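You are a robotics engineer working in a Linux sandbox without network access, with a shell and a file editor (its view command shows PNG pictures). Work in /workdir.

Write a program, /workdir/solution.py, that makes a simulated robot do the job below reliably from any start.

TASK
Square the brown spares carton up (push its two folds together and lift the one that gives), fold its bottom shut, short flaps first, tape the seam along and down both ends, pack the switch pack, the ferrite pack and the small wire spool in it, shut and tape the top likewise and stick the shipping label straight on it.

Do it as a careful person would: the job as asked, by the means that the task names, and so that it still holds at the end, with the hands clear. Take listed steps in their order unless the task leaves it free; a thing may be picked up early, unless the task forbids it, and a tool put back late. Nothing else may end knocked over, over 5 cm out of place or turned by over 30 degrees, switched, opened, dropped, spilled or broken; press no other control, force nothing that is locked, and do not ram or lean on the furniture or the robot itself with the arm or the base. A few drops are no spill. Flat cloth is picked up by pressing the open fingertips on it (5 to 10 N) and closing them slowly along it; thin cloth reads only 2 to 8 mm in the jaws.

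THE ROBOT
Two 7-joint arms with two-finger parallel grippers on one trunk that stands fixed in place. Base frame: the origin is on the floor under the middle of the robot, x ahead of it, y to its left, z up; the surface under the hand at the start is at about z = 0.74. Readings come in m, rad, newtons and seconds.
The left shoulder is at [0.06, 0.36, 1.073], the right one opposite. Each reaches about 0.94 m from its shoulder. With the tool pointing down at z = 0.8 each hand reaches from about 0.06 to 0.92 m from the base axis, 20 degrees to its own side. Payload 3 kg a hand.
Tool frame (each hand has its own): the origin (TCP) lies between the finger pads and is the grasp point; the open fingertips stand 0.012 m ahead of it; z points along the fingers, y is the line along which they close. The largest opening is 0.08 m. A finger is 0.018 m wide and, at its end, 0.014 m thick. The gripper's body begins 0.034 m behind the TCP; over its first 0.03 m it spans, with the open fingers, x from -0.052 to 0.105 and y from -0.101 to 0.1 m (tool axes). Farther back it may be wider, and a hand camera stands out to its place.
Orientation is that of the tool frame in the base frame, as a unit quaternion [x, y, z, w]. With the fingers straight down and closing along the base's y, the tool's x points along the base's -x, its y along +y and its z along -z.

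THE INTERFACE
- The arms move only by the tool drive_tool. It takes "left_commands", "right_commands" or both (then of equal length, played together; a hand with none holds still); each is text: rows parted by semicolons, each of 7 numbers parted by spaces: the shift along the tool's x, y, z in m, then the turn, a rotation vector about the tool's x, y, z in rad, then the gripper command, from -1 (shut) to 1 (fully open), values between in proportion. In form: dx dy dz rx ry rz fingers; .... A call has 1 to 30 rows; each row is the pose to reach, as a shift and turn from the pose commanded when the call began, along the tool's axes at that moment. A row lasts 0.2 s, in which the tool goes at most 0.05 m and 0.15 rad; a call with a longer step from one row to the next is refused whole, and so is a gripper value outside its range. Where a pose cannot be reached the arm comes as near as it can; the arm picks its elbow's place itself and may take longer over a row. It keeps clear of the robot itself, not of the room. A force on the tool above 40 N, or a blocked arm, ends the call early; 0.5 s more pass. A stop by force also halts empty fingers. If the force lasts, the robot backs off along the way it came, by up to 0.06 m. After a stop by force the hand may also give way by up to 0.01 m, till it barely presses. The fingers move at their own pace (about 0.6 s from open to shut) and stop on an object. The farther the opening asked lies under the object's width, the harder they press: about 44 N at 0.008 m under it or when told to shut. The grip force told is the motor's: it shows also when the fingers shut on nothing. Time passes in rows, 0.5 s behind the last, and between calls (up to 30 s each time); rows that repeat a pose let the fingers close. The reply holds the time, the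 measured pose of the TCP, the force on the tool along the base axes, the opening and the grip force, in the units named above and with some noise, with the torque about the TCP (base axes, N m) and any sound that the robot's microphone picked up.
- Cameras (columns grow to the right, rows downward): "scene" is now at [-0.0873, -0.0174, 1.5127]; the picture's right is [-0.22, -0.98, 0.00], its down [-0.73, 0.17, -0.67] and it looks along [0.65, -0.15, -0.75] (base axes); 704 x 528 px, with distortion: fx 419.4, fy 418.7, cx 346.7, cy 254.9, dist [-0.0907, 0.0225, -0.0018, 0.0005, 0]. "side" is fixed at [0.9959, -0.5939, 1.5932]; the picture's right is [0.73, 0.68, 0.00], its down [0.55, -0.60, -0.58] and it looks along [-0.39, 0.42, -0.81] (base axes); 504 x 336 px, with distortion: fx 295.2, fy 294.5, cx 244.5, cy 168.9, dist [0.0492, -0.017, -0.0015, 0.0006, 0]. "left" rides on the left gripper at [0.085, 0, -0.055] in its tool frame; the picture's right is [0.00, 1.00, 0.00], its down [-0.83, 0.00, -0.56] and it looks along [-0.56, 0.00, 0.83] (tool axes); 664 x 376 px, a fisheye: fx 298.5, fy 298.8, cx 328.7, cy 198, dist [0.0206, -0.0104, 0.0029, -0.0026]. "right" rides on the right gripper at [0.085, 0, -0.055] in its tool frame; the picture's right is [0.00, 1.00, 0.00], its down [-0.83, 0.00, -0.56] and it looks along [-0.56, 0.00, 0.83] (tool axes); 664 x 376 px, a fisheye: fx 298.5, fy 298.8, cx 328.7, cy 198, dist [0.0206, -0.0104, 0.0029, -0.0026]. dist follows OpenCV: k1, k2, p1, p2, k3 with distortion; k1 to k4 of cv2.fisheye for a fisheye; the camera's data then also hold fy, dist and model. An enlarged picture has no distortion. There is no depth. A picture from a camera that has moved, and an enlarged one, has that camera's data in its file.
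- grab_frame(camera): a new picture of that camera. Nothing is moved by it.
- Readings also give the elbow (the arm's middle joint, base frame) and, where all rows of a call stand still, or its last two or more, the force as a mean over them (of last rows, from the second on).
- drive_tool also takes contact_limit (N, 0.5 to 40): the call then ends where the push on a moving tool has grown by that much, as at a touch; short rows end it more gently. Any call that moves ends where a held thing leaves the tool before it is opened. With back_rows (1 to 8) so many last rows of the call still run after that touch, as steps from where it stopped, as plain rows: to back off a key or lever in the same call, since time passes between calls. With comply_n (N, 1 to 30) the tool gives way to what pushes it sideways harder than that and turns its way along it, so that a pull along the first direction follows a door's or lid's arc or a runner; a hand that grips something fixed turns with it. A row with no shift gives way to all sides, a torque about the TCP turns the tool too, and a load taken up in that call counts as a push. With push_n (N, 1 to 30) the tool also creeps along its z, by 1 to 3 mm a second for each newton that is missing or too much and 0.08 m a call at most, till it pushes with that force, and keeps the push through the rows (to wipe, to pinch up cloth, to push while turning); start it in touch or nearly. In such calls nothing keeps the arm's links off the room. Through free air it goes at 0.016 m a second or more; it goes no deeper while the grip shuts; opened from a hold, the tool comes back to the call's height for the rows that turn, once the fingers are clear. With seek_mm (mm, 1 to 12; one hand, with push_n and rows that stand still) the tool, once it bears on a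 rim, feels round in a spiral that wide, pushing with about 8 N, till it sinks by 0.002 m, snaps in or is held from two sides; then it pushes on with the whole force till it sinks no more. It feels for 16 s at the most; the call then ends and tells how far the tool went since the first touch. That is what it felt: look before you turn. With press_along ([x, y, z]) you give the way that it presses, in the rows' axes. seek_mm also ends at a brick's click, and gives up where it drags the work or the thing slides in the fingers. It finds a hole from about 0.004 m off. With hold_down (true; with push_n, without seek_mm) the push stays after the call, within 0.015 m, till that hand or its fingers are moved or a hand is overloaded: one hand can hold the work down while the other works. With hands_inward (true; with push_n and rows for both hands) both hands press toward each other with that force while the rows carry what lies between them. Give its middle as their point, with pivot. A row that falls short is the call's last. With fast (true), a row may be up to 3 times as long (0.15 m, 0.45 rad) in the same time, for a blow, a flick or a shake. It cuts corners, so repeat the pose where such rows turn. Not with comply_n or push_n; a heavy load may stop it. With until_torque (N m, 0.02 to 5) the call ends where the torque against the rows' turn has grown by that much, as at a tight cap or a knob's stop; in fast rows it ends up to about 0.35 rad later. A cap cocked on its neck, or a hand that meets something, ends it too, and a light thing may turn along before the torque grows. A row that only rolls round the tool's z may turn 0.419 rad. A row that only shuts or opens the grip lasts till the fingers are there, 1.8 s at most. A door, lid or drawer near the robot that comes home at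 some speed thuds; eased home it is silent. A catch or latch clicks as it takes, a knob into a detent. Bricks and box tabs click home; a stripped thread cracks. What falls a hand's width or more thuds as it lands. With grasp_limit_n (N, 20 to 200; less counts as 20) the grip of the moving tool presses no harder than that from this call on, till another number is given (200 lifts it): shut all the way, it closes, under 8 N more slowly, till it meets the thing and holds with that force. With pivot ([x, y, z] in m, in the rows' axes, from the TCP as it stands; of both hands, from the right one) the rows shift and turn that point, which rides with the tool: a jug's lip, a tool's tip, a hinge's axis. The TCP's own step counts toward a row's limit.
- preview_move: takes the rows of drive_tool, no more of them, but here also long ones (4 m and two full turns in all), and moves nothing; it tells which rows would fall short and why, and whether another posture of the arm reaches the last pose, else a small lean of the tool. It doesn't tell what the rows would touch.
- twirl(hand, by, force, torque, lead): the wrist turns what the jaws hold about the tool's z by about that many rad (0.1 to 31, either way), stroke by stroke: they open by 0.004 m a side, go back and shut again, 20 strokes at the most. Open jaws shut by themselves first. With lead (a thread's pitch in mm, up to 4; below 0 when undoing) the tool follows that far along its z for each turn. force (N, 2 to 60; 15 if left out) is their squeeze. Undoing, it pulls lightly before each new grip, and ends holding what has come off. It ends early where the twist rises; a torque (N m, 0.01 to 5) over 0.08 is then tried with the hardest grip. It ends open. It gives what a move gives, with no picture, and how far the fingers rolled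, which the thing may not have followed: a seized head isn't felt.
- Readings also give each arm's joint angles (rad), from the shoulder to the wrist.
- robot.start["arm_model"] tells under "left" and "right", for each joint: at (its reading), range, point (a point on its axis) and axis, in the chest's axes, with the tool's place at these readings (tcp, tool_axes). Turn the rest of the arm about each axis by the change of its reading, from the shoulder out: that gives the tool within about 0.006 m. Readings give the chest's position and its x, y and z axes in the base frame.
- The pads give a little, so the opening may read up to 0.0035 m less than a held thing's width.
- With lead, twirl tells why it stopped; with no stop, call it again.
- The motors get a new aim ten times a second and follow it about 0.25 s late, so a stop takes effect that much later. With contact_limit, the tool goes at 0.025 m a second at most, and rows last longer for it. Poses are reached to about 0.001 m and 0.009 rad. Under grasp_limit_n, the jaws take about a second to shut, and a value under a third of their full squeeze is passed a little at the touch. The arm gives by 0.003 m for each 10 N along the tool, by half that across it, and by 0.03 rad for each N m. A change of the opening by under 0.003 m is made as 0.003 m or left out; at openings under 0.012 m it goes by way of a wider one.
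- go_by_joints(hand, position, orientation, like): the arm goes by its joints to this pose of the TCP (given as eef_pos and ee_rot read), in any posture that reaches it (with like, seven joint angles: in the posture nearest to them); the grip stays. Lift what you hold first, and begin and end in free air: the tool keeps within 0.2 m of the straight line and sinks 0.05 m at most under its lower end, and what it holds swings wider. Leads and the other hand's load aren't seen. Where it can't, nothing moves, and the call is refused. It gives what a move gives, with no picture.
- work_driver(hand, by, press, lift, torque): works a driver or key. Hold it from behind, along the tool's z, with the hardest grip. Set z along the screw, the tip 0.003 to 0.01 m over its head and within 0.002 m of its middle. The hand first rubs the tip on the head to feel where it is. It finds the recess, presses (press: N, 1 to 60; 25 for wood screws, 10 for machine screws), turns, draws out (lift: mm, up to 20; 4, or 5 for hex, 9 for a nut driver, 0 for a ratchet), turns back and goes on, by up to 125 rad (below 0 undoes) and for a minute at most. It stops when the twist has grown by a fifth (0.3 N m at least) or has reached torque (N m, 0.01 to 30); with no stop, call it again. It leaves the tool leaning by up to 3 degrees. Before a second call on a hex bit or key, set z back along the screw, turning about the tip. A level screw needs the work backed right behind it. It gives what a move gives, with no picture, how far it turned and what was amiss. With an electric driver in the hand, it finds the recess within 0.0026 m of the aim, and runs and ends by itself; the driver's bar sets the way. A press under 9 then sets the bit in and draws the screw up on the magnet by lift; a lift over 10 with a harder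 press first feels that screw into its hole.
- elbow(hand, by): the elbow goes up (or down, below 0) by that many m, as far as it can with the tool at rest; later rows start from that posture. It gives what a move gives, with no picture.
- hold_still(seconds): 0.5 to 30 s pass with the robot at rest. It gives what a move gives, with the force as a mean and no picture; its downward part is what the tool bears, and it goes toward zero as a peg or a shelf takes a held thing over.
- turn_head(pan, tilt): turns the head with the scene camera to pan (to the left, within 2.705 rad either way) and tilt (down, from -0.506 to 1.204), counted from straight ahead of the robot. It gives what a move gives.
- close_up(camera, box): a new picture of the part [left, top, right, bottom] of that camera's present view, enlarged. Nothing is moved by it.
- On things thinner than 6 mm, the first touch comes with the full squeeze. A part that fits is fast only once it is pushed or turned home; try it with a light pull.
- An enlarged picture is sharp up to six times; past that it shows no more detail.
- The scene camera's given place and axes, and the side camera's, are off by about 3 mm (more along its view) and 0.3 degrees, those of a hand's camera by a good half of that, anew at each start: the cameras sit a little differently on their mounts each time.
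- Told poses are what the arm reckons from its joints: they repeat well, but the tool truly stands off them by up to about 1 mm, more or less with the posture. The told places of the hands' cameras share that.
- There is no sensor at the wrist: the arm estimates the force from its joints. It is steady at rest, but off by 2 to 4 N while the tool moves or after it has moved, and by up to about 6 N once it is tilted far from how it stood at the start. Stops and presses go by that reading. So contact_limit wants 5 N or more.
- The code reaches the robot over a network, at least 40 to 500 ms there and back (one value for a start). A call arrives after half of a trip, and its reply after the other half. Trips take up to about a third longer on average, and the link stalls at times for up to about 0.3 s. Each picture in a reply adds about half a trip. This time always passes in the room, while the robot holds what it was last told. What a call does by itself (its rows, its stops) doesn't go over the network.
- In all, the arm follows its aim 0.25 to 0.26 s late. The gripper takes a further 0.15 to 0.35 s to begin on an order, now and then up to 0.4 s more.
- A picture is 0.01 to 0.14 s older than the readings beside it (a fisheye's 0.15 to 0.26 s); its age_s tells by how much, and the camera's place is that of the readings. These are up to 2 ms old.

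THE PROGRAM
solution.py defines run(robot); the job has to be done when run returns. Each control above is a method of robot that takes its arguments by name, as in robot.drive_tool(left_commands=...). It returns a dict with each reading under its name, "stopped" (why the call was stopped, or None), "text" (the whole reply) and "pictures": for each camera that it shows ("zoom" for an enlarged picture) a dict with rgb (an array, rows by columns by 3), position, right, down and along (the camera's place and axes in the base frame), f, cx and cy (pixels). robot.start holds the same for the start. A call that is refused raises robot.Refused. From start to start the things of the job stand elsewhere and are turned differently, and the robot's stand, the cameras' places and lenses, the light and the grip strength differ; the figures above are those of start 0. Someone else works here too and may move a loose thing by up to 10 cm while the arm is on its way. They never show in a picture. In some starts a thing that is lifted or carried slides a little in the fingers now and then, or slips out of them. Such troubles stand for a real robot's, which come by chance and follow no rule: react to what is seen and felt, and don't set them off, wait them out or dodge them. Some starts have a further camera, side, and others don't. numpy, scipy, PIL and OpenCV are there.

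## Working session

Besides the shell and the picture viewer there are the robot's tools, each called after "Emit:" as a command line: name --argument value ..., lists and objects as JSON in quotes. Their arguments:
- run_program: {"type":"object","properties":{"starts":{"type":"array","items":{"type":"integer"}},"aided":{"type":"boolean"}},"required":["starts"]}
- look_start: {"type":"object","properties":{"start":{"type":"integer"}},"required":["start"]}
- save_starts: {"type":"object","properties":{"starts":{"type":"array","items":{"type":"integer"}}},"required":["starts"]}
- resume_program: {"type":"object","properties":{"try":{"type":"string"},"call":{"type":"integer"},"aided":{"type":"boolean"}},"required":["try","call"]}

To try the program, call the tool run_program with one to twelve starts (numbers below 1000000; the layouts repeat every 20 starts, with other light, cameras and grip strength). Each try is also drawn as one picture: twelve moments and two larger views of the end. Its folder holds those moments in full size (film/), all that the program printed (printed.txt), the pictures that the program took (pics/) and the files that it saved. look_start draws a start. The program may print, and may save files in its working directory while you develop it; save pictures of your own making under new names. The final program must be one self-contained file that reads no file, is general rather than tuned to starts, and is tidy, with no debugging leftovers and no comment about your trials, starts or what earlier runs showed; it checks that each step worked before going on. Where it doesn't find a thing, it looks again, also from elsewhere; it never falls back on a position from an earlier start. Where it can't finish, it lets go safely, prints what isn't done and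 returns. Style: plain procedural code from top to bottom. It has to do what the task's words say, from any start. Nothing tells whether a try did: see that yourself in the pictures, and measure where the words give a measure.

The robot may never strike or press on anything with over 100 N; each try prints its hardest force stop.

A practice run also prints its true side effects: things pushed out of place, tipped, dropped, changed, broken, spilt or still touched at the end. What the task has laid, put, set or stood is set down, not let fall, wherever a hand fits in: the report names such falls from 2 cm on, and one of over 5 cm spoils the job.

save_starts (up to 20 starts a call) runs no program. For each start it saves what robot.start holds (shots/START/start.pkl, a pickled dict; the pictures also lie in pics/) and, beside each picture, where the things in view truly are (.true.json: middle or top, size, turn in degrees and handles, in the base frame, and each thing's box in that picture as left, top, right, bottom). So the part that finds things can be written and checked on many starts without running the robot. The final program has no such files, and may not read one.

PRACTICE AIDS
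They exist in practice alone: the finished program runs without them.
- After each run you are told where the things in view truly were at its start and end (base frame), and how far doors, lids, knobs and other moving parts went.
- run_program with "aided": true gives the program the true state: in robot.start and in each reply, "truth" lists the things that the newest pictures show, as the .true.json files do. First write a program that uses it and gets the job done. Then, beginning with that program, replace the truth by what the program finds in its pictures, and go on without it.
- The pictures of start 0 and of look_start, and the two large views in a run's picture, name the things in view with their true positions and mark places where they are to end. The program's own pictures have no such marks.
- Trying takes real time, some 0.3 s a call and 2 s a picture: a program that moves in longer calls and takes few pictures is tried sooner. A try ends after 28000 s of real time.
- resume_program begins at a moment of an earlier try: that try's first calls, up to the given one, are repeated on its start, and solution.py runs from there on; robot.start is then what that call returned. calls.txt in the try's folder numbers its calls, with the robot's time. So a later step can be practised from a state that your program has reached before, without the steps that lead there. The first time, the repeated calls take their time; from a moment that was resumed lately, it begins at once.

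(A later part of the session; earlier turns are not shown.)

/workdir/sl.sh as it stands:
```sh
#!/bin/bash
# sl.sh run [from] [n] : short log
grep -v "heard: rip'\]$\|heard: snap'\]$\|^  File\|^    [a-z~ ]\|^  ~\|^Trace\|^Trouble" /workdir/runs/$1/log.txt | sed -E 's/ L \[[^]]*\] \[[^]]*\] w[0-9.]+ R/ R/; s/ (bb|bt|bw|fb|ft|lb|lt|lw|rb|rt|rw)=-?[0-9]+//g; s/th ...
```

Emit:
run_program --starts '[60,63,64,65,66,67,73,74,75,77,78,79]' --aided true

```text
start 60: the program ran to its end; ended at 1046 s after 480 calls; force stops 0; side effects: none; picture: runs/081_start60/film.png
truly, at the start (base frame, m): brown spares carton middle [0.625, -0.313, 0.742], turned -85.0 degrees; switch pack middle [0.493, -0.01, 0.757], turned -102.0 degrees; brown spares carton inside top [0.585, -0.317, 0.818], turned -85.0 degrees; ferrite pack middle [0.602, -0.034, 0.756], turned -157.0 degrees; small wire spool middle [0.588, 0.104, 0.756], turned 76.0 degrees; shipping label middle [0.716, 0.101, 0.815], turned -89.0 degrees; brown spares carton left bottom flap middle [0.542, -0.285, 0.748], turned to 0.0 degrees (shut 90.0, open 0.0); brown spares carton front bottom flap middle [0.541, -0.321, 0.742], turned to 0.0 degrees (shut 90.0, open 0.0); brown spares carton left wall middle [0.622, -0.278, 0.748], turned to 2.0 degrees (shut 90.0, open 0.0); brown spares carton left top flap middle [0.702, -0.272, 0.748], turned to 0.0 degrees (shut 90.0, open 0.0); brown spares carton back bottom flap middle [0.554, -0.47, 0.751], turned to 0.0 degrees (shut 90.0, open 0.0); brown spares carton front top flap middle [0.708, -0.306, 0.742], turned to 0.0 degrees (shut 90.0, open 0.0); brown spares carton back wall middle [0.637, -0.463, 0.751], turned to 178.0 degrees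 (shut 90.0, open 0.0); brown spares carton back top flap middle [0.721, -0.456, 0.751], turned to 0.0 degrees (shut 90.0, open 0.0); label feeder middle [0.749, 0.102, 0.777], turned -89.0 degrees; red tape gun middle [0.62, -0.641, 0.769], turned 10.0 degrees
truly, at the end (base frame, m): brown spares carton middle [0.589, -0.347, 0.787], turned -170.0 degrees; shipping label middle [0.565, -0.238, 0.835], turned -79.0 degrees
truly, parts that move: brown spares carton left bottom flap turns from 90 (shut) to 0 (open) degrees: 0 at the start, 0 to 90 on the way, 89.7 at the end; brown spares carton front bottom flap turns from 90 (shut) to 0 (open) degrees: 0 at the start, -103.7 to 90.3 on the way, 90 at the end; brown spares carton left wall turns from 90 (shut) to 0 (open) degrees: 2 at the start, 2 to 135 on the way, 87.7 at the end; brown spares carton left top flap turns from 90 (shut) to 0 (open) degrees: 0 at the start, -1.8 to 93.7 on the way, 89.9 at the end; brown spares carton back bottom flap turns from 90 (shut) to 0 (open) degrees: 0 at the start, -102.6 to 90.3 on the way, 90 at the end; brown spares carton front top flap turns from 90 (shut) to 0 (open) degrees: 0 at the start, -106.1 to 90.3 on the way, 90.2 at the end; brown spares carton back wall turns from 90 (shut) to 0 (open) degrees: 178 at the start, 45 to 178 on the way, 92.3 at the end; brown spares carton back top flap turns from 90 (shut) to 0 (open) degrees: 0 at the start, -104.4 to 90.3 on the way, 90.2 at the end
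TROUBLE a move was refused (it found no way there; nothing moved) #77
TROUBLE the hand has no room at the ferrite pack #260

start 63: the program ran to its end; ended at 1118 s after 510 calls; force stops 0; side effects: none; picture: runs/081_start63/film.png
truly, at the start (base frame, m): brown spares carton middle [0.474, -0.203, 0.742], turned -86.0 degrees; switch pack middle [0.352, -0.005, 0.757], turned -147.0 degrees; brown spares carton inside top [0.435, -0.206, 0.818], turned -86.0 degrees; ferrite pack middle [0.478, 0.002, 0.756], turned 39.0 degrees; small wire spool middle [0.45, 0.143, 0.756], turned 59.0 degrees; shipping label middle [0.589, 0.163, 0.815], turned -83.0 degrees; label feeder middle [0.622, 0.167, 0.777], turned -83.0 degrees; brown spares carton left wall middle [0.471, -0.168, 0.748], turned to 2.0 degrees (shut 90.0, open 0.0); brown spares carton back wall middle [0.485, -0.353, 0.751], turned to 178.0 degrees (shut 90.0, open 0.0); brown spares carton left top flap middle [0.551, -0.162, 0.748], turned to 0.0 degrees (shut 90.0, open 0.0); brown spares carton front top flap middle [0.558, -0.197, 0.742], turned to 0.0 degrees (shut 90.0, open 0.0); brown spares carton left bottom flap middle [0.392, -0.174, 0.748], turned to 0.0 degrees (shut 90.0, open 0.0); brown spares carton front bottom flap middle [0.39, -0.209, 0.742], turned to 0.0 degrees (shut 90.0, open 0.0); brown spares carton back top flap middle [0.569, -0.347, 0.751], turned to 0.0 degrees (shut 90.0, open 0.0); brown spares carton back bottom flap middle [0.402, -0.359, 0.751], turned to 0.0 degrees (shut 90.0, open 0.0); brown spares carton right wall middle [0.488, -0.388, 0.744], turned to 2.0 degrees (shut 90.0, open 0.0)
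truly, at the end (base frame, m): brown spares carton middle [0.533, -0.332, 0.787], turned -156.0 degrees; shipping label middle [0.485, -0.231, 0.835], turned -65.0 degrees; red tape gun middle [0.489, -0.594, 0.769], turned -13.0 degrees; brown spares carton right top flap middle [0.431, -0.293, 0.829], turned to 89.9 degrees (shut 90.0, open 0.0)
truly, parts that move: brown spares carton left wall turns from 90 (shut) to 0 (open) degrees: 2 at the start, 2 to 135 on the way, 87.8 at the end; brown spares carton back wall turns from 90 (shut) to 0 (open) degrees: 178 at the start, 45 to 178 on the way, 92.2 at the end; brown spares carton left top flap turns from 90 (shut) to 0 (open) degrees: 0 at the start, -1.7 to 93.1 on the way, 89.9 at the end; brown spares carton front top flap turns from 90 (shut) to 0 (open) degrees: 0 at the start, -106.7 to 90.3 on the way, 90.2 at the end; brown spares carton left bottom flap turns from 90 (shut) to 0 (open) degrees: 0 at the start, 0 to 90 on the way, 89.7 at the end; brown spares carton front bottom flap turns from 90 (shut) to 0 (open) degrees: 0 at the start, -103.9 to 90.3 on the way, 90 at the end; brown spares carton back top flap turns from 90 (shut) to 0 (open) degrees: 0 at the start, -103.6 to 90.3 on the way, 90.2 at the end; brown spares carton back bottom flap turns from 90 (shut) to 0 (open) degrees: 0 at the start, -101.6 to 90.3 on the way, 90 at the end
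TROUBLE a move ended early (stopped in row 12 (right hand): the held thing left the tool; the commanded pose i #315
TROUBLE a move ended early (out of reach) #432

start 64: the program ran to its end; ended at 946 s after 492 calls; force stops 0; side effects: none; picture: runs/081_start64/film.png
truly, at the start (base frame, m): brown spares carton middle [0.624, -0.135, 0.742], turned -91.0 degrees; switch pack middle [0.498, 0.115, 0.757], turned -157.0 degrees; brown spares carton inside top [0.585, -0.135, 0.818], turned -91.0 degrees; ferrite pack middle [0.624, 0.152, 0.756], turned -144.0 degrees; small wire spool middle [0.54, 0.255, 0.756], turned 81.0 degrees; shipping label middle [0.733, 0.263, 0.815], turned -88.0 degrees; brown spares carton left bottom flap middle [0.545, -0.099, 0.748], turned to 0.0 degrees (shut 90.0, open 0.0); brown spares carton front bottom flap middle [0.541, -0.134, 0.742], turned to 0.0 degrees (shut 90.0, open 0.0); brown spares carton back bottom flap middle [0.538, -0.284, 0.751], turned to 0.0 degrees (shut 90.0, open 0.0); brown spares carton left wall middle [0.625, -0.1, 0.748], turned to 2.0 degrees (shut 90.0, open 0.0); brown spares carton right bottom flap middle [0.542, -0.319, 0.744], turned to -0.0 degrees (shut 90.0, open 0.0); brown spares carton back wall middle [0.622, -0.285, 0.751], turned to 178.0 degrees (shut 90.0, open 0.0); brown spares carton right wall middle [0.622, -0.32, 0.744], turned to 2.0 degrees (shut 90.0, open 0.0); brown spares carton left top flap middle [0.705, -0.101, 0.748], turned to 0.0 degrees (shut 90.0, open 0.0); brown spares carton front top flap middle [0.708, -0.137, 0.742], turned to 0.0 degrees (shut 90.0, open 0.0); brown spares carton back top flap middle [0.706, -0.286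, 0.751], turned to 0.0 degrees (shut 90.0, open 0.0)
truly, at the end (base frame, m): brown spares carton middle [0.589, -0.271, 0.787], turned -177.0 degrees; shipping label middle [0.578, -0.158, 0.835], turned -87.0 degrees
truly, parts that move: brown spares carton left bottom flap turns from 90 (shut) to 0 (open) degrees: 0 at the start, 0 to 90 on the way, 89.7 at the end; brown spares carton front bottom flap turns from 90 (shut) to 0 (open) degrees: 0 at the start, -103.7 to 90.3 on the way, 90 at the end; brown spares carton back bottom flap turns from 90 (shut) to 0 (open) degrees: 0 at the start, -102 to 90.3 on the way, 90 at the end; brown spares carton left wall turns from 90 (shut) to 0 (open) degrees: 2 at the start, 2 to 135 on the way, 88.3 at the end; brown spares carton right bottom flap turns from 90 (shut) to 0 (open) degrees: -0 at the start, -0 to 90 on the way, 89.7 at the end; brown spares carton back wall turns from 90 (shut) to 0 (open) degrees: 178 at the start, 45 to 178 on the way, 91.7 at the end; brown spares carton right wall turns from 90 (shut) to 0 (open) degrees: 2 at the start, 2 to 135 on the way, 88.3 at the end; brown spares carton left top flap turns from 90 (shut) to 0 (open) degrees: 0 at the start, -1.7 to 93.6 on the way, 89.9 at the end
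TROUBLE a move ended early (stopped in row 6 (right hand): the held thing left the tool; the commanded pose is #117

start 65: the program ran to its end; ended at 795 s after 431 calls; force stops 0; side effects: none; picture: runs/081_start65/film.png
truly, at the start (base frame, m): brown spares carton middle [0.666, -0.215, 0.742], turned -94.0 degrees; switch pack middle [0.565, -0.005, 0.757], turned 84.0 degrees; brown spares carton inside top [0.627, -0.213, 0.818], turned -94.0 degrees; ferrite pack middle [0.702, 0.052, 0.756], turned 38.0 degrees; small wire spool middle [0.622, 0.174, 0.756], turned 89.0 degrees; shipping label middle [0.745, 0.191, 0.815], turned -91.0 degrees; brown spares carton back bottom flap middle [0.573, -0.359, 0.751], turned to 0.0 degrees (shut 90.0, open 0.0); brown spares carton back wall middle [0.657, -0.365, 0.751], turned to 178.0 degrees (shut 90.0, open 0.0); brown spares carton front bottom flap middle [0.583, -0.21, 0.742], turned to 0.0 degrees (shut 90.0, open 0.0); brown spares carton left bottom flap middle [0.589, -0.175, 0.748], turned to 0.0 degrees (shut 90.0, open 0.0); brown spares carton left wall middle [0.668, -0.18, 0.748], turned to 2.0 degrees (shut 90.0, open 0.0); brown spares carton back top flap middle [0.741, -0.37, 0.751], turned to 0.0 degrees (shut 90.0, open 0.0); brown spares carton front top flap middle [0.75, -0.22, 0.742], turned to 0.0 degrees (shut 90.0, open 0.0); brown spares carton left top flap middle [0.748, -0.185, 0.748], turned to 0.0 degrees (shut 90.0, open 0.0); label feeder middle [0.778, 0.19, 0.777], turned -91.0 degrees; red tape gun middle [0.673, -0.608, 0.769], turned -8.0 degrees
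truly, at the end (base frame, m): brown spares carton middle [0.652, -0.336, 0.787], turned -174.0 degrees; shipping label middle [0.634, -0.225, 0.835], turned -84.0 degrees
truly, parts that move: brown spares carton back bottom flap turns from 90 (shut) to 0 (open) degrees: 0 at the start, -102.3 to 90.3 on the way, 90 at the end; brown spares carton back wall turns from 90 (shut) to 0 (open) degrees: 178 at the start, 45 to 178 on the way, 91.7 at the end; brown spares carton front bottom flap turns from 90 (shut) to 0 (open) degrees: 0 at the start, -104.1 to 90.3 on the way, 90 at the end; brown spares carton left bottom flap turns from 90 (shut) to 0 (open) degrees: 0 at the start, 0 to 90 on the way, 89.7 at the end; brown spares carton left wall turns from 90 (shut) to 0 (open) degrees: 2 at the start, 2 to 135 on the way, 88.3 at the end; brown spares carton back top flap turns from 90 (shut) to 0 (open) degrees: 0 at the start, -103.5 to 90.3 on the way, 90.2 at the end; brown spares carton front top flap turns from 90 (shut) to 0 (open) degrees: 0 at the start, -104.8 to 90.3 on the way, 90.2 at the end; brown spares carton left top flap turns from 90 (shut) to 0 (open) degrees: 0 at the start, -2 to 94.8 on the way, 89.9 at the end
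TROUBLE a move was refused (it found no way there; nothing moved) #161

start 66: the program ran to its end; ended at 970 s after 493 calls; force stops 1, the hardest at 40 N; side effects: order switch pack was dropped, not set down; picture: runs/081_start66/film.png
truly, at the start (base frame, m): brown spares carton middle [0.616, -0.208, 0.742], turned -78.0 degrees; switch pack middle [0.524, 0.015, 0.757], turned -35.0 degrees; brown spares carton inside top [0.578, -0.216, 0.818], turned -78.0 degrees; ferrite pack middle [0.645, 0.092, 0.756], turned 85.0 degrees; small wire spool middle [0.561, 0.18, 0.756], turned 86.0 degrees; shipping label middle [0.742, 0.15, 0.815], turned -90.0 degrees; brown spares carton left wall middle [0.609, -0.174, 0.748], turned to 2.0 degrees (shut 90.0, open 0.0); brown spares carton left bottom flap middle [0.531, -0.19, 0.748], turned to 0.0 degrees (shut 90.0, open 0.0); brown spares carton front bottom flap middle [0.534, -0.225, 0.742], turned to 0.0 degrees (shut 90.0, open 0.0); brown spares carton left top flap middle [0.687, -0.158, 0.748], turned to 0.0 degrees (shut 90.0, open 0.0); brown spares carton front top flap middle [0.698, -0.191, 0.742], turned to 0.0 degrees (shut 90.0, open 0.0); brown spares carton back wall middle [0.647, -0.355, 0.751], turned to 178.0 degrees (shut 90.0, open 0.0); brown spares carton back bottom flap middle [0.565, -0.372, 0.751], turned to 0.0 degrees (shut 90.0, open 0.0); brown spares carton back top flap middle [0.729, -0.338, 0.751], turned to 0.0 degrees (shut 90.0, open 0.0); brown spares carton right bottom flap middle [0.576, -0.406, 0.744], turned to -0.0 degrees (shut 90.0, open 0.0); label feeder middle [0.775, 0.15, 0.777], turned -90.0 degrees
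truly, at the end (base frame, m): brown spares carton middle [0.602, -0.347, 0.787], turned -167.0 degrees; shipping label middle [0.575, -0.241, 0.835], turned -77.0 degrees
truly, parts that move: brown spares carton left wall turns from 90 (shut) to 0 (open) degrees: 2 at the start, 2 to 135 on the way, 87.4 at the end; brown spares carton left bottom flap turns from 90 (shut) to 0 (open) degrees: 0 at the start, 0 to 90.5 on the way, 89.7 at the end; brown spares carton front bottom flap turns from 90 (shut) to 0 (open) degrees: 0 at the start, -103.9 to 90.3 on the way, 90 at the end; brown spares carton left top flap turns from 90 (shut) to 0 (open) degrees: 0 at the start, -1.5 to 93.8 on the way, 89.9 at the end; brown spares carton front top flap turns from 90 (shut) to 0 (open) degrees: 0 at the start, -106.4 to 90.3 on the way, 90.2 at the end; brown spares carton back wall turns from 90 (shut) to 0 (open) degrees: 178 at the start, 45 to 178 on the way, 92.6 at the end; brown spares carton back bottom flap turns from 90 (shut) to 0 (open) degrees: 0 at the start, -102.6 to 90.3 on the way, 90 at the end; brown spares carton back top flap turns from 90 (shut) to 0 (open) degrees: 0 at the start, -103.4 to 90.3 on the way, 90.2 at the end
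TROUBLE a move was refused (it found no way there; nothing moved) #66
TROUBLE a move ended early (stopped in row 16 (right hand): the held thing left the tool; the commanded pose i #223
TROUBLE a move ended early (stopped in row 13 (right hand): the force on the tool passed its limit at 40 N (th #245
TROUBLE the small wire spool is not in the jaws #301

start 67: the program ran to its end; ended at 189 s after 113 calls; force stops 5, the hardest at 59 N; side effects: none; picture: runs/081_start67/film.png
truly, at the start (base frame, m): brown spares carton middle [0.522, -0.044, 0.742], turned -83.0 degrees; switch pack middle [0.458, 0.153, 0.757], turned -65.0 degrees; brown spares carton inside top [0.483, -0.048, 0.818], turned -83.0 degrees; ferrite pack middle [0.569, 0.226, 0.756], turned -77.0 degrees; small wire spool middle [0.489, 0.334, 0.756], turned 84.0 degrees; shipping label middle [0.682, 0.271, 0.815], turned -68.0 degrees; brown spares carton left bottom flap middle [0.439, -0.018, 0.748], turned to 0.0 degrees (shut 90.0, open 0.0); brown spares carton front bottom flap middle [0.439, -0.053, 0.742], turned to 0.0 degrees (shut 90.0, open 0.0); brown spares carton left wall middle [0.518, -0.009, 0.748], turned to 2.0 degrees (shut 90.0, open 0.0); brown spares carton back bottom flap middle [0.456, -0.202, 0.751], turned to 0.0 degrees (shut 90.0, open 0.0); brown spares carton back wall middle [0.54, -0.193, 0.751], turned to 178.0 degrees (shut 90.0, open 0.0); brown spares carton left top flap middle [0.598, 0.0, 0.748], turned to 0.0 degrees (shut 90.0, open 0.0); brown spares carton front top flap middle [0.606, -0.034, 0.742], turned to 0.0 degrees (shut 90.0, open 0.0); label feeder middle [0.712, 0.283, 0.777], turned -68.0 degrees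; brown spares carton right bottom flap middle [0.464, -0.237, 0.744], turned to -0.0 degrees (shut 90.0, open 0.0); brown spares carton right wall middle [0.544, -0.228, 0.744], turned to 2.0 degrees (shut 90.0, open 0.0)
truly, at the end (base frame, m): brown spares carton middle [0.519, -0.017, 0.742], turned -84.0 degrees; switch pack middle [0.449, 0.15, 0.757], turned -69.0 degrees; brown spares carton inside top [0.48, -0.021, 0.818], turned -84.0 degrees; ferrite pack middle [0.569, 0.226, 0.756], turned -77.0 degrees; small wire spool middle [0.489, 0.334, 0.756], turned 84.0 degrees; shipping label middle [0.682, 0.271, 0.815], turned -68.0 degrees
truly, parts that move: brown spares carton left bottom flap turns from 90 (shut) to 0 (open) degrees: 0 at the start, 0 to 0 on the way, 0 at the end; brown spares carton front bottom flap turns from 90 (shut) to 0 (open) degrees: 0 at the start, 0 to 0 on the way, 0 at the end; brown spares carton left wall turns from 90 (shut) to 0 (open) degrees: 2 at the start, 2 to 2 on the way, 2 at the end; brown spares carton back bottom flap turns from 90 (shut) to 0 (open) degrees: 0 at the start, 0 to 0 on the way, 0 at the end; brown spares carton back wall turns from 90 (shut) to 0 (open) degrees: 178 at the start, 178 to 178 on the way, 178 at the end; brown spares carton left top flap turns from 90 (shut) to 0 (open) degrees: 0 at the start, 0 to 0 on the way, 0 at the end; brown spares carton front top flap turns from 90 (shut) to 0 (open) degrees: 0 at the start, 0 to 0 on the way, 0 at the end; brown spares carton right bottom flap turns from 90 (shut) to 0 (open) degrees: -0 at the start, -0 to -0 on the way, -0 at the end
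TROUBLE a move ended early (stopped in row 4 (left hand): the force on the tool passed its limit at 52 N (the  #22
TROUBLE a move ended early (stopped in row 4 (left hand): the force on the tool passed its limit at 43 N (the  #42
TROUBLE a move ended early (stopped in row 4 (left hand): the force on the tool passed its limit at 59 N (the  #62
TROUBLE a move ended early (stopped in row 4 (left hand): the force on the tool passed its limit at 44 N (the  #82
TROUBLE a move ended early (stopped in row 4 (left hand): the force on the tool passed its limit at 46 N (the  #102
GAVE UP at 1 squaring the carton up

start 73: the program ran to its end; ended at 839 s after 478 calls; force stops 0; side effects: spares label is still touched; picture: runs/081_start73/film.png
truly, at the start (base frame, m): brown spares carton middle [0.628, -0.036, 0.742], turned -95.0 degrees; switch pack middle [0.533, 0.183, 0.757], turned -74.0 degrees; brown spares carton inside top [0.589, -0.033, 0.818], turned -95.0 degrees; ferrite pack middle [0.643, 0.172, 0.756], turned 21.0 degrees; small wire spool middle [0.529, 0.293, 0.756], turned 83.0 degrees; shipping label middle [0.741, 0.252, 0.815], turned -84.0 degrees; brown spares carton back wall middle [0.615, -0.185, 0.751], turned to 178.0 degrees (shut 90.0, open 0.0); brown spares carton back bottom flap middle [0.532, -0.178, 0.751], turned to 0.0 degrees (shut 90.0, open 0.0); brown spares carton back top flap middle [0.699, -0.193, 0.751], turned to 0.0 degrees (shut 90.0, open 0.0); brown spares carton left wall middle [0.632, -0.001, 0.748], turned to 2.0 degrees (shut 90.0, open 0.0); brown spares carton front bottom flap middle [0.545, -0.029, 0.742], turned to 0.0 degrees (shut 90.0, open 0.0); brown spares carton front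 top flap middle [0.712, -0.044, 0.742], turned to 0.0 degrees (shut 90.0, open 0.0); brown spares carton left bottom flap middle [0.552, 0.006, 0.748], turned to 0.0 degrees (shut 90.0, open 0.0); brown spares carton left top flap middle [0.711, -0.008, 0.748], turned to 0.0 degrees (shut 90.0, open 0.0); label feeder middle [0.774, 0.255, 0.777], turned -84.0 degrees; red tape gun middle [0.633, -0.455, 0.769], turned -6.0 degrees
truly, at the end (base frame, m): brown spares carton middle [0.611, -0.175, 0.787], turned -172.0 degrees; shipping label middle [0.391, 0.572, 1.104], turned 47.0 degrees
truly, parts that move: brown spares carton back wall turns from 90 (shut) to 0 (open) degrees: 178 at the start, 45 to 178 on the way, 90.9 at the end; brown spares carton back bottom flap turns from 90 (shut) to 0 (open) degrees: 0 at the start, -102.4 to 90.3 on the way, 90 at the end; brown spares carton back top flap turns from 90 (shut) to 0 (open) degrees: 0 at the start, -104 to 90.3 on the way, 90.3 at the end; brown spares carton left wall turns from 90 (shut) to 0 (open) degrees: 2 at the start, 2 to 135 on the way, 89.1 at the end; brown spares carton front bottom flap turns from 90 (shut) to 0 (open) degrees: 0 at the start, -103.3 to 90.3 on the way, 90 at the end; brown spares carton front top flap turns from 90 (shut) to 0 (open) degrees: 0 at the start, -106 to 90.3 on the way, 90.2 at the end; brown spares carton left bottom flap turns from 90 (shut) to 0 (open) degrees: 0 at the start, 0 to 90.4 on the way, 89.7 at the end; brown spares carton left top flap turns from 90 (shut) to 0 (open) degrees: 0 at the start, -2.3 to 92.9 on the way, 89.9 at the end
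TROUBLE the label does not show on the carton #379
TROUBLE the shipping label is not where it was #401
TROUBLE the shipping label is not where it was #423
TROUBLE the shipping label is not where it was #445
TROUBLE the shipping label is not where it was #467
GAVE UP at 8 sticking the label on

start 74: the program ran to its end; ended at 779 s after 410 calls; force stops 0; side effects: none; picture: runs/081_start74/film.png
truly, at the start (base frame, m): brown spares carton middle [0.608, -0.108, 0.742], turned -80.0 degrees; switch pack middle [0.513, 0.159, 0.757], turned 26.0 degrees; brown spares carton inside top [0.569, -0.115, 0.818], turned -80.0 degrees; ferrite pack middle [0.629, 0.109, 0.756], turned -87.0 degrees; small wire spool middle [0.542, 0.276, 0.756], turned 94.0 degrees; shipping label middle [0.734, 0.257, 0.815], turned -89.0 degrees; brown spares carton back wall middle [0.634, -0.255, 0.751], turned to 178.0 degrees (shut 90.0, open 0.0); brown spares carton back bottom flap middle [0.552, -0.27, 0.751], turned to 0.0 degrees (shut 90.0, open 0.0); brown spares carton left wall middle [0.602, -0.073, 0.748], turned to 2.0 degrees (shut 90.0, open 0.0); brown spares carton front bottom flap middle [0.526, -0.122, 0.742], turned to 0.0 degrees (shut 90.0, open 0.0); brown spares carton back top flap middle [0.717, -0.241, 0.751], turned to 0.0 degrees (shut 90.0, open 0.0); brown spares carton left bottom flap middle [0.523, -0.087, 0.748], turned to 0.0 degrees (shut 90.0, open 0.0); brown spares carton front top flap middle [0.691, -0.093, 0.742], turned to 0.0 degrees (shut 90.0, open 0.0); brown spares carton left top flap middle [0.681, -0.059, 0.748], turned to 0.0 degrees (shut 90.0, open 0.0); label feeder middle [0.767, 0.257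, 0.777], turned -89.0 degrees; red tape gun middle [0.679, -0.489, 0.769], turned 12.0 degrees
truly, at the end (base frame, m): brown spares carton middle [0.591, -0.257, 0.787], turned -164.0 degrees; shipping label middle [0.558, -0.15, 0.835], turned -74.0 degrees
truly, parts that move: brown spares carton back wall turns from 90 (shut) to 0 (open) degrees: 178 at the start, 45 to 178 on the way, 91.8 at the end; brown spares carton back bottom flap turns from 90 (shut) to 0 (open) degrees: 0 at the start, -103.2 to 90.3 on the way, 90 at the end; brown spares carton left wall turns from 90 (shut) to 0 (open) degrees: 2 at the start, 2 to 135 on the way, 88.2 at the end; brown spares carton front bottom flap turns from 90 (shut) to 0 (open) degrees: 0 at the start, -103.1 to 90.3 on the way, 90 at the end; brown spares carton back top flap turns from 90 (shut) to 0 (open) degrees: 0 at the start, -104.8 to 90.3 on the way, 90.2 at the end; brown spares carton left bottom flap turns from 90 (shut) to 0 (open) degrees: 0 at the start, 0 to 90 on the way, 89.7 at the end; brown spares carton front top flap turns from 90 (shut) to 0 (open) degrees: 0 at the start, -105.8 to 90.3 on the way, 90.2 at the end; brown spares carton left top flap turns from 90 (shut) to 0 (open) degrees: 0 at the start, -2 to 93 on the way, 89.9 at the end

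start 75: the program ran to its end; ended at 883 s after 431 calls; force stops 0; side effects: none; picture: runs/081_start75/film.png
truly, at the start (base frame, m): brown spares carton middle [0.619, -0.082, 0.742], turned -97.0 degrees; switch pack middle [0.512, 0.146, 0.757], turned -112.0 degrees; brown spares carton inside top [0.58, -0.077, 0.818], turned -97.0 degrees; ferrite pack middle [0.606, 0.154, 0.756], turned -89.0 degrees; small wire spool middle [0.538, 0.303, 0.756], turned 113.0 degrees; shipping label middle [0.7, 0.285, 0.815], turned -88.0 degrees; brown spares carton back bottom flap middle [0.518, -0.221, 0.751], turned to 0.0 degrees (shut 90.0, open 0.0); brown spares carton back wall middle [0.601, -0.231, 0.751], turned to 178.0 degrees (shut 90.0, open 0.0); brown spares carton front bottom flap middle [0.536, -0.072, 0.742], turned to 0.0 degrees (shut 90.0, open 0.0); brown spares carton right bottom flap middle [0.517, -0.256, 0.744], turned to -0.0 degrees (shut 90.0, open 0.0); brown spares carton left bottom flap middle [0.544, -0.038, 0.748], turned to 0.0 degrees (shut 90.0, open 0.0); brown spares carton right wall middle [0.597, -0.266, 0.744], turned to 2.0 degrees (shut 90.0, open 0.0); brown spares carton left wall middle [0.623, -0.047, 0.748], turned to 2.0 degrees (shut 90.0, open 0.0); brown spares carton back top flap middle [0.684, -0.241, 0.751], turned to 0.0 degrees (shut 90.0, open 0.0); brown spares carton front top flap middle [0.702, -0.092, 0.742], turned to 0.0 degrees (shut 90.0, open 0.0); brown spares carton left top flap middle [0.702, -0.057, 0.748], turned to 0.0 degrees (shut 90.0, open 0.0)
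truly, at the end (base frame, m): brown spares carton middle [0.592, -0.233, 0.787], turned -167.0 degrees; shipping label middle [0.564, -0.124, 0.835], turned -77.0 degrees
truly, parts that move: brown spares carton back bottom flap turns from 90 (shut) to 0 (open) degrees: 0 at the start, -103.2 to 90.3 on the way, 90 at the end; brown spares carton back wall turns from 90 (shut) to 0 (open) degrees: 178 at the start, 45 to 178 on the way, 92.1 at the end; brown spares carton front bottom flap turns from 90 (shut) to 0 (open) degrees: 0 at the start, -102.7 to 90.3 on the way, 90 at the end; brown spares carton right bottom flap turns from 90 (shut) to 0 (open) degrees: -0 at the start, -0 to 90 on the way, 89.7 at the end; brown spares carton left bottom flap turns from 90 (shut) to 0 (open) degrees: 0 at the start, 0 to 90 on the way, 89.7 at the end; brown spares carton right wall turns from 90 (shut) to 0 (open) degrees: 2 at the start, 2 to 135 on the way, 87.9 at the end; brown spares carton left wall turns from 90 (shut) to 0 (open) degrees: 2 at the start, 2 to 135 on the way, 87.9 at the end; brown spares carton back top flap turns from 90 (shut) to 0 (open) degrees: 0 at the start, -104 to 90.3 on the way, 90.2 at the end
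TROUBLE the tape gun does not sit in the jaws #153

start 77: the program ran to its end; ended at 1100 s after 556 calls; force stops 0; side effects: none; picture: runs/081_start77/film.png
truly, at the start (base frame, m): brown spares carton middle [0.622, -0.168, 0.742], turned -98.0 degrees; switch pack middle [0.516, 0.051, 0.757], turned 104.0 degrees; brown spares carton inside top [0.583, -0.163, 0.818], turned -98.0 degrees; ferrite pack middle [0.599, 0.102, 0.756], turned -95.0 degrees; small wire spool middle [0.539, 0.205, 0.756], turned 85.0 degrees; shipping label middle [0.72, 0.237, 0.815], turned -98.0 degrees; brown spares carton back wall middle [0.602, -0.317, 0.751], turned to 178.0 degrees (shut 90.0, open 0.0); brown spares carton back bottom flap middle [0.519, -0.305, 0.751], turned to 0.0 degrees (shut 90.0, open 0.0); brown spares carton right wall middle [0.597, -0.352, 0.744], turned to 2.0 degrees (shut 90.0, open 0.0); brown spares carton right bottom flap middle [0.518, -0.341, 0.744], turned to -0.0 degrees (shut 90.0, open 0.0); label feeder middle [0.753, 0.232, 0.777], turned -98.0 degrees; brown spares carton back top flap middle [0.685, -0.328, 0.751], turned to 0.0 degrees (shut 90.0, open 0.0); brown spares carton front bottom flap middle [0.539, -0.157, 0.742], turned to 0.0 degrees (shut 90.0, open 0.0); brown spares carton left wall middle [0.627, -0.133, 0.748], turned to 2.0 degrees (shut 90.0, open 0.0); brown spares carton left bottom flap middle [0.548, -0.123, 0.748], turned to 0.0 degrees (shut 90.0, open 0.0); brown spares carton front top flap middle [0.705, -0.18, 0.742], turned to 0.0 degrees (shut 90.0, open 0.0)
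truly, at the end (base frame, m): brown spares carton middle [0.597, -0.304, 0.787], turned -174.0 degrees; shipping label middle [0.582, -0.192, 0.835], turned -84.0 degrees
truly, parts that move: brown spares carton back wall turns from 90 (shut) to 0 (open) degrees: 178 at the start, 45 to 178 on the way, 92.1 at the end; brown spares carton back bottom flap turns from 90 (shut) to 0 (open) degrees: 0 at the start, -102.8 to 90.3 on the way, 90 at the end; brown spares carton right wall turns from 90 (shut) to 0 (open) degrees: 2 at the start, 2 to 135 on the way, 87.9 at the end; brown spares carton right bottom flap turns from 90 (shut) to 0 (open) degrees: -0 at the start, -0 to 90 on the way, 89.7 at the end; brown spares carton back top flap turns from 90 (shut) to 0 (open) degrees: 0 at the start, -103.9 to 90.3 on the way, 90.2 at the end; brown spares carton front bottom flap turns from 90 (shut) to 0 (open) degrees: 0 at the start, -103.6 to 90.3 on the way, 90 at the end; brown spares carton left wall turns from 90 (shut) to 0 (open) degrees: 2 at the start, 2 to 135 on the way, 87.9 at the end; brown spares carton left bottom flap turns from 90 (shut) to 0 (open) degrees: 0 at the start, 0 to 90 on the way, 89.7 at the end
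TROUBLE the tape gun does not sit in the jaws #120
TROUBLE the switch pack is not in the jaws #268
TROUBLE the tape gun does not sit in the jaws #399

start 78: the program ran to its end; ended at 1077 s after 502 calls; force stops 1, the hardest at 40 N; side effects: none; picture: runs/081_start78/film.png
truly, at the start (base frame, m): brown spares carton middle [0.586, -0.244, 0.742], turned -105.0 degrees; switch pack middle [0.503, 0.005, 0.757], turned 58.0 degrees; brown spares carton inside top [0.548, -0.234, 0.818], turned -105.0 degrees; ferrite pack middle [0.626, 0.012, 0.756], turned 49.0 degrees; small wire spool middle [0.578, 0.107, 0.756], turned 95.0 degrees; shipping label middle [0.742, 0.1, 0.815], turned -90.0 degrees; brown spares carton back bottom flap middle [0.467, -0.368, 0.751], turned to 0.0 degrees (shut 90.0, open 0.0); brown spares carton back wall middle [0.548, -0.389, 0.751], turned to 178.0 degrees (shut 90.0, open 0.0); brown spares carton right bottom flap middle [0.462, -0.403, 0.744], turned to -0.0 degrees (shut 90.0, open 0.0); brown spares carton front bottom flap middle [0.505, -0.223, 0.742], turned to 0.0 degrees (shut 90.0, open 0.0); brown spares carton right wall middle [0.539, -0.423, 0.744], turned to 2.0 degrees (shut 90.0, open 0.0); brown spares carton left bottom flap middle [0.518, -0.19, 0.748], turned to 0.0 degrees (shut 90.0, open 0.0); brown spares carton left wall middle [0.595, -0.21, 0.748], turned to 2.0 degrees (shut 90.0, open 0.0); brown spares carton back top flap middle [0.629, -0.411, 0.751], turned to 0.0 degrees (shut 90.0, open 0.0); brown spares carton right top flap middle [0.616, -0.444, 0.744], turned to -0.0 degrees (shut 90.0, open 0.0); brown spares carton front top flap middle [0.667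, -0.266, 0.742], turned to 0.0 degrees (shut 90.0, open 0.0)
truly, at the end (base frame, m): brown spares carton middle [0.574, -0.345, 0.787], turned -162.0 degrees; shipping label middle [0.537, -0.24, 0.835], turned -72.0 degrees; brown spares carton right top flap middle [0.477, -0.294, 0.829], turned to 89.8 degrees (shut 90.0, open 0.0)
truly, parts that move: brown spares carton back bottom flap turns from 90 (shut) to 0 (open) degrees: 0 at the start, -101.5 to 90.3 on the way, 90 at the end; brown spares carton back wall turns from 90 (shut) to 0 (open) degrees: 178 at the start, 45 to 178 on the way, 92.5 at the end; brown spares carton right bottom flap turns from 90 (shut) to 0 (open) degrees: -0 at the start, -0 to 90 on the way, 89.7 at the end; brown spares carton front bottom flap turns from 90 (shut) to 0 (open) degrees: 0 at the start, -103.8 to 90.3 on the way, 90 at the end; brown spares carton right wall turns from 90 (shut) to 0 (open) degrees: 2 at the start, 2 to 135 on the way, 87.5 at the end; brown spares carton left bottom flap turns from 90 (shut) to 0 (open) degrees: 0 at the start, 0 to 90.1 on the way, 89.7 at the end; brown spares carton left wall turns from 90 (shut) to 0 (open) degrees: 2 at the start, 2 to 135 on the way, 87.5 at the end; brown spares carton back top flap turns from 90 (shut) to 0 (open) degrees: 0 at the start, -103.5 to 90.3 on the way, 90.1 at the end
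TROUBLE the switch pack is not in the jaws #216
TROUBLE a move ended early (stopped in row 20 (right hand): the force on the tool passed its limit at 40 N (th #391
TROUBLE the tape gun does not lie as it lay #399

start 79: the program ran to its end; ended at 447 s after 245 calls; force stops 0; side effects: none; picture: runs/081_start79/film.png
truly, at the start (base frame, m): brown spares carton middle [0.477, -0.218, 0.742], turned -94.0 degrees; switch pack middle [0.37, 0.073, 0.757], turned 57.0 degrees; brown spares carton inside top [0.437, -0.216, 0.818], turned -94.0 degrees; ferrite pack middle [0.481, 0.042, 0.756], turned -93.0 degrees; small wire spool middle [0.435, 0.227, 0.756], turned 84.0 degrees; shipping label middle [0.571, 0.181, 0.815], turned -84.0 degrees; label feeder middle [0.603, 0.184, 0.777], turned -84.0 degrees; brown spares carton back top flap middle [0.551, -0.373, 0.751], turned to 0.0 degrees (shut 90.0, open 0.0); brown spares carton right top flap middle [0.545, -0.408, 0.744], turned to -0.0 degrees (shut 90.0, open 0.0); brown spares carton front top flap middle [0.56, -0.224, 0.742], turned to 0.0 degrees (shut 90.0, open 0.0); brown spares carton left top flap middle [0.559, -0.188, 0.748], turned to 0.0 degrees (shut 90.0, open 0.0); brown spares carton back wall middle [0.467, -0.368, 0.751], turned to 178.0 degrees (shut 90.0, open 0.0); brown spares carton right wall middle [0.465, -0.403, 0.744], turned to 2.0 degrees (shut 90.0, open 0.0); brown spares carton left wall middle [0.479, -0.183, 0.748], turned to 2.0 degrees (shut 90.0, open 0.0); carton leaflet middle [0.835, -0.138, 0.873], turned -94.0 degrees; brown spares carton back bottom flap middle [0.384, -0.363, 0.751], turned to 0.0 degrees (shut 90.0,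 open 0.0)
truly, at the end (base frame, m): brown spares carton middle [0.529, -0.346, 0.861], turned 22.0 degrees; switch pack middle [0.37, 0.073, 0.757], turned 57.0 degrees; brown spares carton inside top [0.5, -0.275, 0.901], turned 22.0 degrees; ferrite pack middle [0.481, 0.042, 0.756], turned -93.0 degrees; small wire spool middle [0.435, 0.227, 0.756], turned 84.0 degrees; shipping label middle [0.571, 0.181, 0.815], turned -84.0 degrees; brown spares carton left bottom flap middle [0.435, -0.303, 0.903], turned to 90.0 degrees (shut 90.0, open 0.0); brown spares carton front bottom flap middle [0.515, -0.311, 0.907], turned to 90.2 degrees (shut 90.0, open 0.0); red tape gun middle [0.504, -0.566, 0.769], turned -3.0 degrees; brown spares carton left wall middle [0.399, -0.315, 0.861], turned to 87.5 degrees (shut 90.0, open 0.0); brown spares carton back bottom flap middle [0.492, -0.237, 0.907], turned to 90.3 degrees (shut 90.0, open 0.0)
truly, parts that move: brown spares carton back top flap turns from 90 (shut) to 0 (open) degrees: 0 at the start, -1.2 to 3.9 on the way, 1.5 at the end; brown spares carton right top flap turns from 90 (shut) to 0 (open) degrees: -0 at the start, -0 to 1.2 on the way, 1.2 at the end; brown spares carton front top flap turns from 90 (shut) to 0 (open) degrees: 0 at the start, -1.9 to 2.4 on the way, 0.5 at the end; brown spares carton left top flap turns from 90 (shut) to 0 (open) degrees: 0 at the start, -1.8 to 0 on the way, -1.3 at the end; brown spares carton back wall turns from 90 (shut) to 0 (open) degrees: 178 at the start, 45 to 178 on the way, 92.5 at the end; brown spares carton right wall turns from 90 (shut) to 0 (open) degrees: 2 at the start, 2 to 135 on the way, 87.5 at the end; brown spares carton left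 wall turns from 90 (shut) to 0 (open) degrees: 2 at the start, 2 to 135 on the way, 87.5 at the end; brown spares carton back bottom flap turns from 90 (shut) to 0 (open) degrees: 0 at the start, -103 to 90.3 on the way, 90.3 at the end
TROUBLE a move ended early (out of reach) #170
TROUBLE a move was refused (it found no way there; nothing moved) #185
TROUBLE a move was refused (it found no way there; nothing moved) #200
TROUBLE a move was refused (it found no way there; nothing moved) #215
TROUBLE a move was refused (it found no way there; nothing moved) #230
GAVE UP at 2 shutting and taping the bottom
```

```bash
cd /workdir
cat > tr.sh <<'E'
#!/bin/bash
# tr.sh run [before] [width]: context of troubles
grep -v "heard: rip.*'\]$\|heard: snap'\]$\|^Trouble\| roll -\| cut " /workdir/runs/$1/log.txt | sed -E 's/ (bb|bt|bw|fb|ft|lb|lt|lw|rb|rt|rw)=-?[0-9]+//g; s/the commanded pose is now the measured one//; s/  +/ /g; s/\(the readings are from after the stop\)//; s/a move ended early//' | grep -B${2:-4} "TROUBLE" | cut -c1-${3:-230}
E
chmod +x tr.sh; for s in 60 65 66; do echo "=== $s"; ./tr.sh 081_start$s 5; done
```

```text
=== 60
STEP 2 shutting and taping the bottom #68
== spread_long_flaps #68 t=143
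 see#76 standing/0 lrs q0.84 (0.567 -0.272) 9 88 -0 0 -54 -52 ERR -1.1 -0.2 -0.6 1.0 -0.1 0.4 -1.6 0.6 
== crease_short_flaps #76 t=160
 call:102 < call:1603 < by_joints:370 < bring:387 < crease_short_flaps:991 < shut:1299
#78 TROUBLE a move was refused (it found no way there; nothing moved) t=164 L [ 0.5273 -0.1337 1.0966] [-1.2 0.1 -0.6] w0.0797 R [ 0.4908 -0.3269 1.1481] [ 0. -1.2 -0.6] w0.0797 ([0.578, -0.348, 0.861], 10.0, 90)
--
== draw_clear ferrite pack #247 t=537
 plan? draw_clear 0.10 
 see#258 ferrite pack/1 l q1.00 (0.699 -0.036) 22 ERR 0.5 1.2 -0.3 [f1:0.00 f3:0.00]
 see#260 ferrite pack/1 l q1.00 (0.698 -0.036) 22 ERR -0.1 1.2 0.0 [f0:0.82 f2:0.55]
 pack:1415
#261 TROUBLE the hand has no room at the ferrite pack t=574 L [ 0.6982 -0.0362 0.8391] [-2.4 1. 0.1] w0.0658 R [ 0.3997 -0.6001 1.1501] [ 1.1 -1.1 -1.5] w0.0799 ([0.581, -0.347, 0.787], -172.0, 90)
=== 65
 plan? tape_is_whole 0.16 
 see#160 standing/0 lrs q0.75 (0.639 -0.263) 4 88 90 90 92 91 ERR -2.5 0.9 0.3 0.3 0.1 0.1 1.3 1.0 
 #160 tape 8 3 3 4 3 5 8 11 12 12 11 13 13 14 / 11 6 7 8 10 11 11 11 12 11 11 14 13 13
STEP 3 turning the carton over #160
 call:102 < call:1603 < by_joints:370 < bring:387 < turn_over:1328
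#162 TROUBLE a move was refused (it found no way there; nothing moved) t=300 L [ 0.5064 -0.241 0.9765] [-0.4 -0.6 0.9] w0.0801 R [ 0.5455 -0.2963 1.1119] [ 1.2 1.4 -0.9] w0.0801 ([0.644, -0.341, 0.861], 4.0, 90)
=== 66
STEP 2 shutting and taping the bottom #57
== spread_long_flaps #57 t=110
 see#65 standing/0 lrs q0.87 (0.573 -0.271) 9 90 0 0 -54 -53 ERR -0.2 1.2 -0.1 0.7 0.3 0.3 -1.4 -0.3 
== crease_short_flaps #65 t=126
 call:102 < call:1603 < by_joints:370 < bring:387 < crease_short_flaps:991 < shut:1299
#67 TROUBLE a move was refused (it found no way there; nothing moved) t=129 L [ 0.532 -0.1297 1.0969] [-1. -1.2 -1.7] w0.0798 R [ 0.492 -0.3272 1.1483] [-1.1 0.7 1.7] w0.0798 ([0.584, -0.348, 0.861], 9.0, 90)
--
 see#215 switch pack/0 r q1.00 (0.524 0.015) 145 ERR 0.1 0.2 0.1 [s1:0.89 s2:0.73]
 see#217 switch pack/0 r q1.00 (0.524 0.015) 145 ERR -0.1 0.4 0.1 [s1:1.00 s2:0.69]
#221 gripped t=446 L [0.4001 0.6 1.1502] [ 0.3 -0.8 -0.4] w0.0801 R [0.5241 0.0157 0.7763] [-1.1 0.7 2.2] w0.0507 ([0.591, -0.345, 0.787], -170.0, 90)
 >>#223 ['stopped in row 16 (right hand): the held thing left the tool; ']
 pack:1422
#224 TROUBLE  (stopped in row 16 (right hand): the held thing left the tool; ) t=451 L [0.4 0.5999 1.1503] [ 0.2 -0.5 -0.7] w0.0801 R [ 0.5906 -0.1684 0.9518] [-0.4 -0.5 0.8] w0.0269 ([0.591, -0.351, 0.787], -171.0, 90)
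--
 see#242 ferrite pack/1 r q1.00 (0.646 0.094) 85 ERR 0.8 1.7 0.4 [f0:0.82 f2:0.80]
== draw_clear ferrite pack #242 t=484
 plan? draw_clear 0.01 
 >>#245 ['stopped in row 13 (right hand): the force on the tool passed its limit at 40 N ; ']
 slide:811 < draw_clear:824 < pack:1412
#246 TROUBLE  (stopped in row 13 (right hand): the force on the tool passed its limit at 40 N ; ) t=494 L [0.4001 0.5999 1.1501] [ 0.1 -0.7 -1.4] w0.0801 R [0.6487 0.0946 0.7866] [-0.9 0.1 0.8] w0.0162 ([0.591, -0.351, 0.787], -17
--
 see#291 small wire spool/0 s q1.00 (0.562 0.180) -0 ERR 0.8 -0.5 0.0 [s0:0.00 s1:0.00]
 see#295 small wire spool/0 l q1.00 (0.560 0.180) 0 ERR -0.5 -0.3 0.0 [s1:0.20]
 see#296 small wire spool/0 l q1.00 (0.561 0.180) 0 ERR -0.5 -0.3 0.0 [s1:0.20]
 see#298 small wire spool/0 l q1.00 (0.561 0.180) 0 ERR -0.4 -0.3 0.0 [s1:0.21]
 take_hold:201 < pack:1419
#302 TROUBLE the small wire spool is not in the jaws t=598 L [0.5608 0.1798 0.7702] [-1.4 -1. -0.4] w0.0000 R [ 0.4003 -0.5999 1.1497] [-0.7 0.9 1.3] w0.0801 ([0.591, -0.351, 0.787], -171.0, 90)
```

```bash
cd /workdir; ./sl.sh 081_start66 1 400 230 | sed -n '/STEP 4/,/STEP 7/p' | cut -c1-230; sed -n '219,226p;243,247p' runs/081_start66/calls.txt | cut -c1-200
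```

```text
STEP 4 packing the switch pack #208
 see#209 shipping label/0 s q0.91 (0.735 0.149) -0 ERR -6.6 -0.7 -0.1 [s0:0.26]
 see#210 switch pack/0 s q1.00 (0.521 0.014) 146 ERR -2.5 -0.9 0.8 [s0:0.03 s1:0.06]
 see#214 switch pack/0 r q1.00 (0.524 0.015) 145 ERR 0.3 0.1 0.1 [s1:0.87 s2:0.72]
 see#215 switch pack/0 r q1.00 (0.524 0.015) 145 ERR 0.1 0.2 0.1 [s1:0.89 s2:0.73]
 see#217 switch pack/0 r q1.00 (0.524 0.015) 145 ERR -0.1 0.4 0.1 [s1:1.00 s2:0.69]
#221 gripped t=446 R [0.5241 0.0157 0.7763] [-1.1 0.7 2.2] w0.0507 ([0.591, -0.345, 0.787], -170.0, 90)
 >>#223 ['stopped in row 16 (right hand): the held thing left the tool; ']
 pack:1422
#224 TROUBLE a move ended early (stopped in row 16 (right hand): the held thing left the tool; ) t=451 R [ 0.5906 -0.1684 0.9518] [-0.4 -0.5 0.8] w0.0269 ([0.591, -0.351, 0.787], -171.0, 90)
== let_go #224 t=451
 see#237 standing/0 lrs q0.87 (0.575 -0.274) 9 93 1 -1 -53 -55 ERR -0.7 1.3 -0.0 0.3 0.1 0.4 -0.7 -1.4 
 #237 inside switch pack 371
 #237 inside switch pack 371
STEP 5 packing the ferrite pack #237
 see#238 ferrite pack/1 s q0.89 (0.650 0.093) 85 ERR 5.0 0.9 -0.2 [f0:0.72 f0:0.56]
 see#242 ferrite pack/1 r q1.00 (0.646 0.094) 85 ERR 0.8 1.7 0.4 [f0:0.82 f2:0.80]
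== draw_clear ferrite pack #242 t=484
 plan? draw_clear 0.01 
 >>#245 ['stopped in row 13 (right hand): the force on the tool passed its limit at 40 N ; ']
 slide:811 < draw_clear:824 < pack:1412
#246 TROUBLE a move ended early (stopped in row 13 (right hand): the force on the tool passed its limit at 40 N ; ) t=494 R [0.6487 0.0946 0.7866] [-0.9 0.1 0.8] w0.0162 ([0.591, -0.351, 0.787], -171.0, 90)
== let_go #246 t=494
 see#259 standing/0 lrs q0.86 (0.575 -0.274) 9 93 1 -1 -53 -55 ERR -0.6 1.3 -0.1 0.4 0.1 0.6 -0.9 -1.2 
 #259 inside ferrite pack 0
 see#260 ferrite pack/1 s q0.91 (0.647 0.092) 89 ERR 1.7 0.3 3.8 [f0:0.74 f0:0.00]
 see#264 ferrite pack/1 r q1.00 (0.645 0.094) 86 ERR 0.4 1.9 0.5 [f0:0.82 f2:0.68]
== draw_clear ferrite pack #264 t=528
 plan? draw_clear 0.01 
 see#271 ferrite pack/1 r q1.00 (0.623 0.058) 85 ERR 0.4 2.2 0.2 [f0:0.82 f2:0.70]
 see#273 ferrite pack/1 r q1.00 (0.624 0.058) 85 ERR 0.7 2.0 0.3 [f0:0.78 f2:0.57]
#277 gripped t=554 R [0.624 0.0578 0.7739] [-1.8 0.1 2.8] w0.0493 ([0.591, -0.351, 0.787], -171.0, 90)
#282 inside t=564 R [ 0.5256 -0.2821 0.8115] [-3.3 -0.4 8.8] w0.0493 ([0.591, -0.351, 0.787], -171.0, 90)
 see#290 standing/0 lrs q0.83 (0.575 -0.275) 9 93 1 0 -53 -55 ERR -1.0 1.2 -0.0 0.4 0.4 1.2 -0.9 -0.8 
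 #290 inside ferrite pack 453
STEP 6 packing the small wire spool #290
 see#291 small wire spool/0 s q1.00 (0.562 0.180) -0 ERR 0.8 -0.5 0.0 [s0:0.00 s1:0.00]
 see#295 small wire spool/0 l q1.00 (0.560 0.180) 0 ERR -0.5 -0.3 0.0 [s1:0.20]
 see#296 small wire spool/0 l q1.00 (0.561 0.180) 0 ERR -0.5 -0.3 0.0 [s1:0.20]
 see#298 small wire spool/0 l q1.00 (0.561 0.180) 0 ERR -0.4 -0.3 0.0 [s1:0.21]
 take_hold:201 < pack:1419
#302 TROUBLE the small wire spool is not in the jaws t=598 R [ 0.4003 -0.5999 1.1497] [-0.7 0.9 1.3] w0.0801 ([0.591, -0.351, 0.787], -171.0, 90)
== let_go #302 t=598
 see#315 standing/0 lrs q0.81 (0.575 -0.275) 9 93 1 0 -54 -54 ERR -0.6 0.8 -0.0 0.3 -0.2 1.4 -1.2 -0.2 
 #315 inside small wire spool 0
 see#316 small wire spool/0 s q1.00 (0.507 0.130) 0 ERR 0.5 -0.7 0.0 [s0:0.00 s1:0.00]
 see#320 small wire spool/0 l q1.00 (0.505 0.130) 0 ERR -0.8 -0.9 0.0 [s1:0.22]
 see#321 small wire spool/0 l q1.00 (0.505 0.130) 0 ERR -0.9 -0.8 0.0 [s1:0.15]
 see#323 small wire spool/0 l q1.00 (0.505 0.130) 0 ERR -1.0 -0.7 0.0 [s1:0.28]
#327 gripped t=637 R [ 0.4005 -0.6005 1.1501] [-0.2 0.9 2. ] w0.0801 ([0.591, -0.351, 0.787], -171.0, 90)
#332 inside t=649 R [ 0.4004 -0.6005 1.1502] [-2.4 0.5 1.6] w0.0801 None
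 see#340 standing/0 lrs q0.86 (0.577 -0.274) 9 93 1 -0 -53 -55 ERR -0.7 1.3 -0.0 0.3 0.1 1.0 -0.7 -1.1 
 #340 inside small wire spool 117
STEP 7 shutting and taping the top #340
219 444.2 s drive_tool
220 446.1 s drive_tool
221 446.3 s grab_frame
222 447.9 s drive_tool
223 451.4 s drive_tool
224 451.5 s grab_frame
225 453.3 s hold_still
226 454.8 s drive_tool
243 488.7 s drive_tool
244 490.6 s drive_tool
245 493.7 s drive_tool
246 493.8 s grab_frame
247 495.6 s hold_still
```

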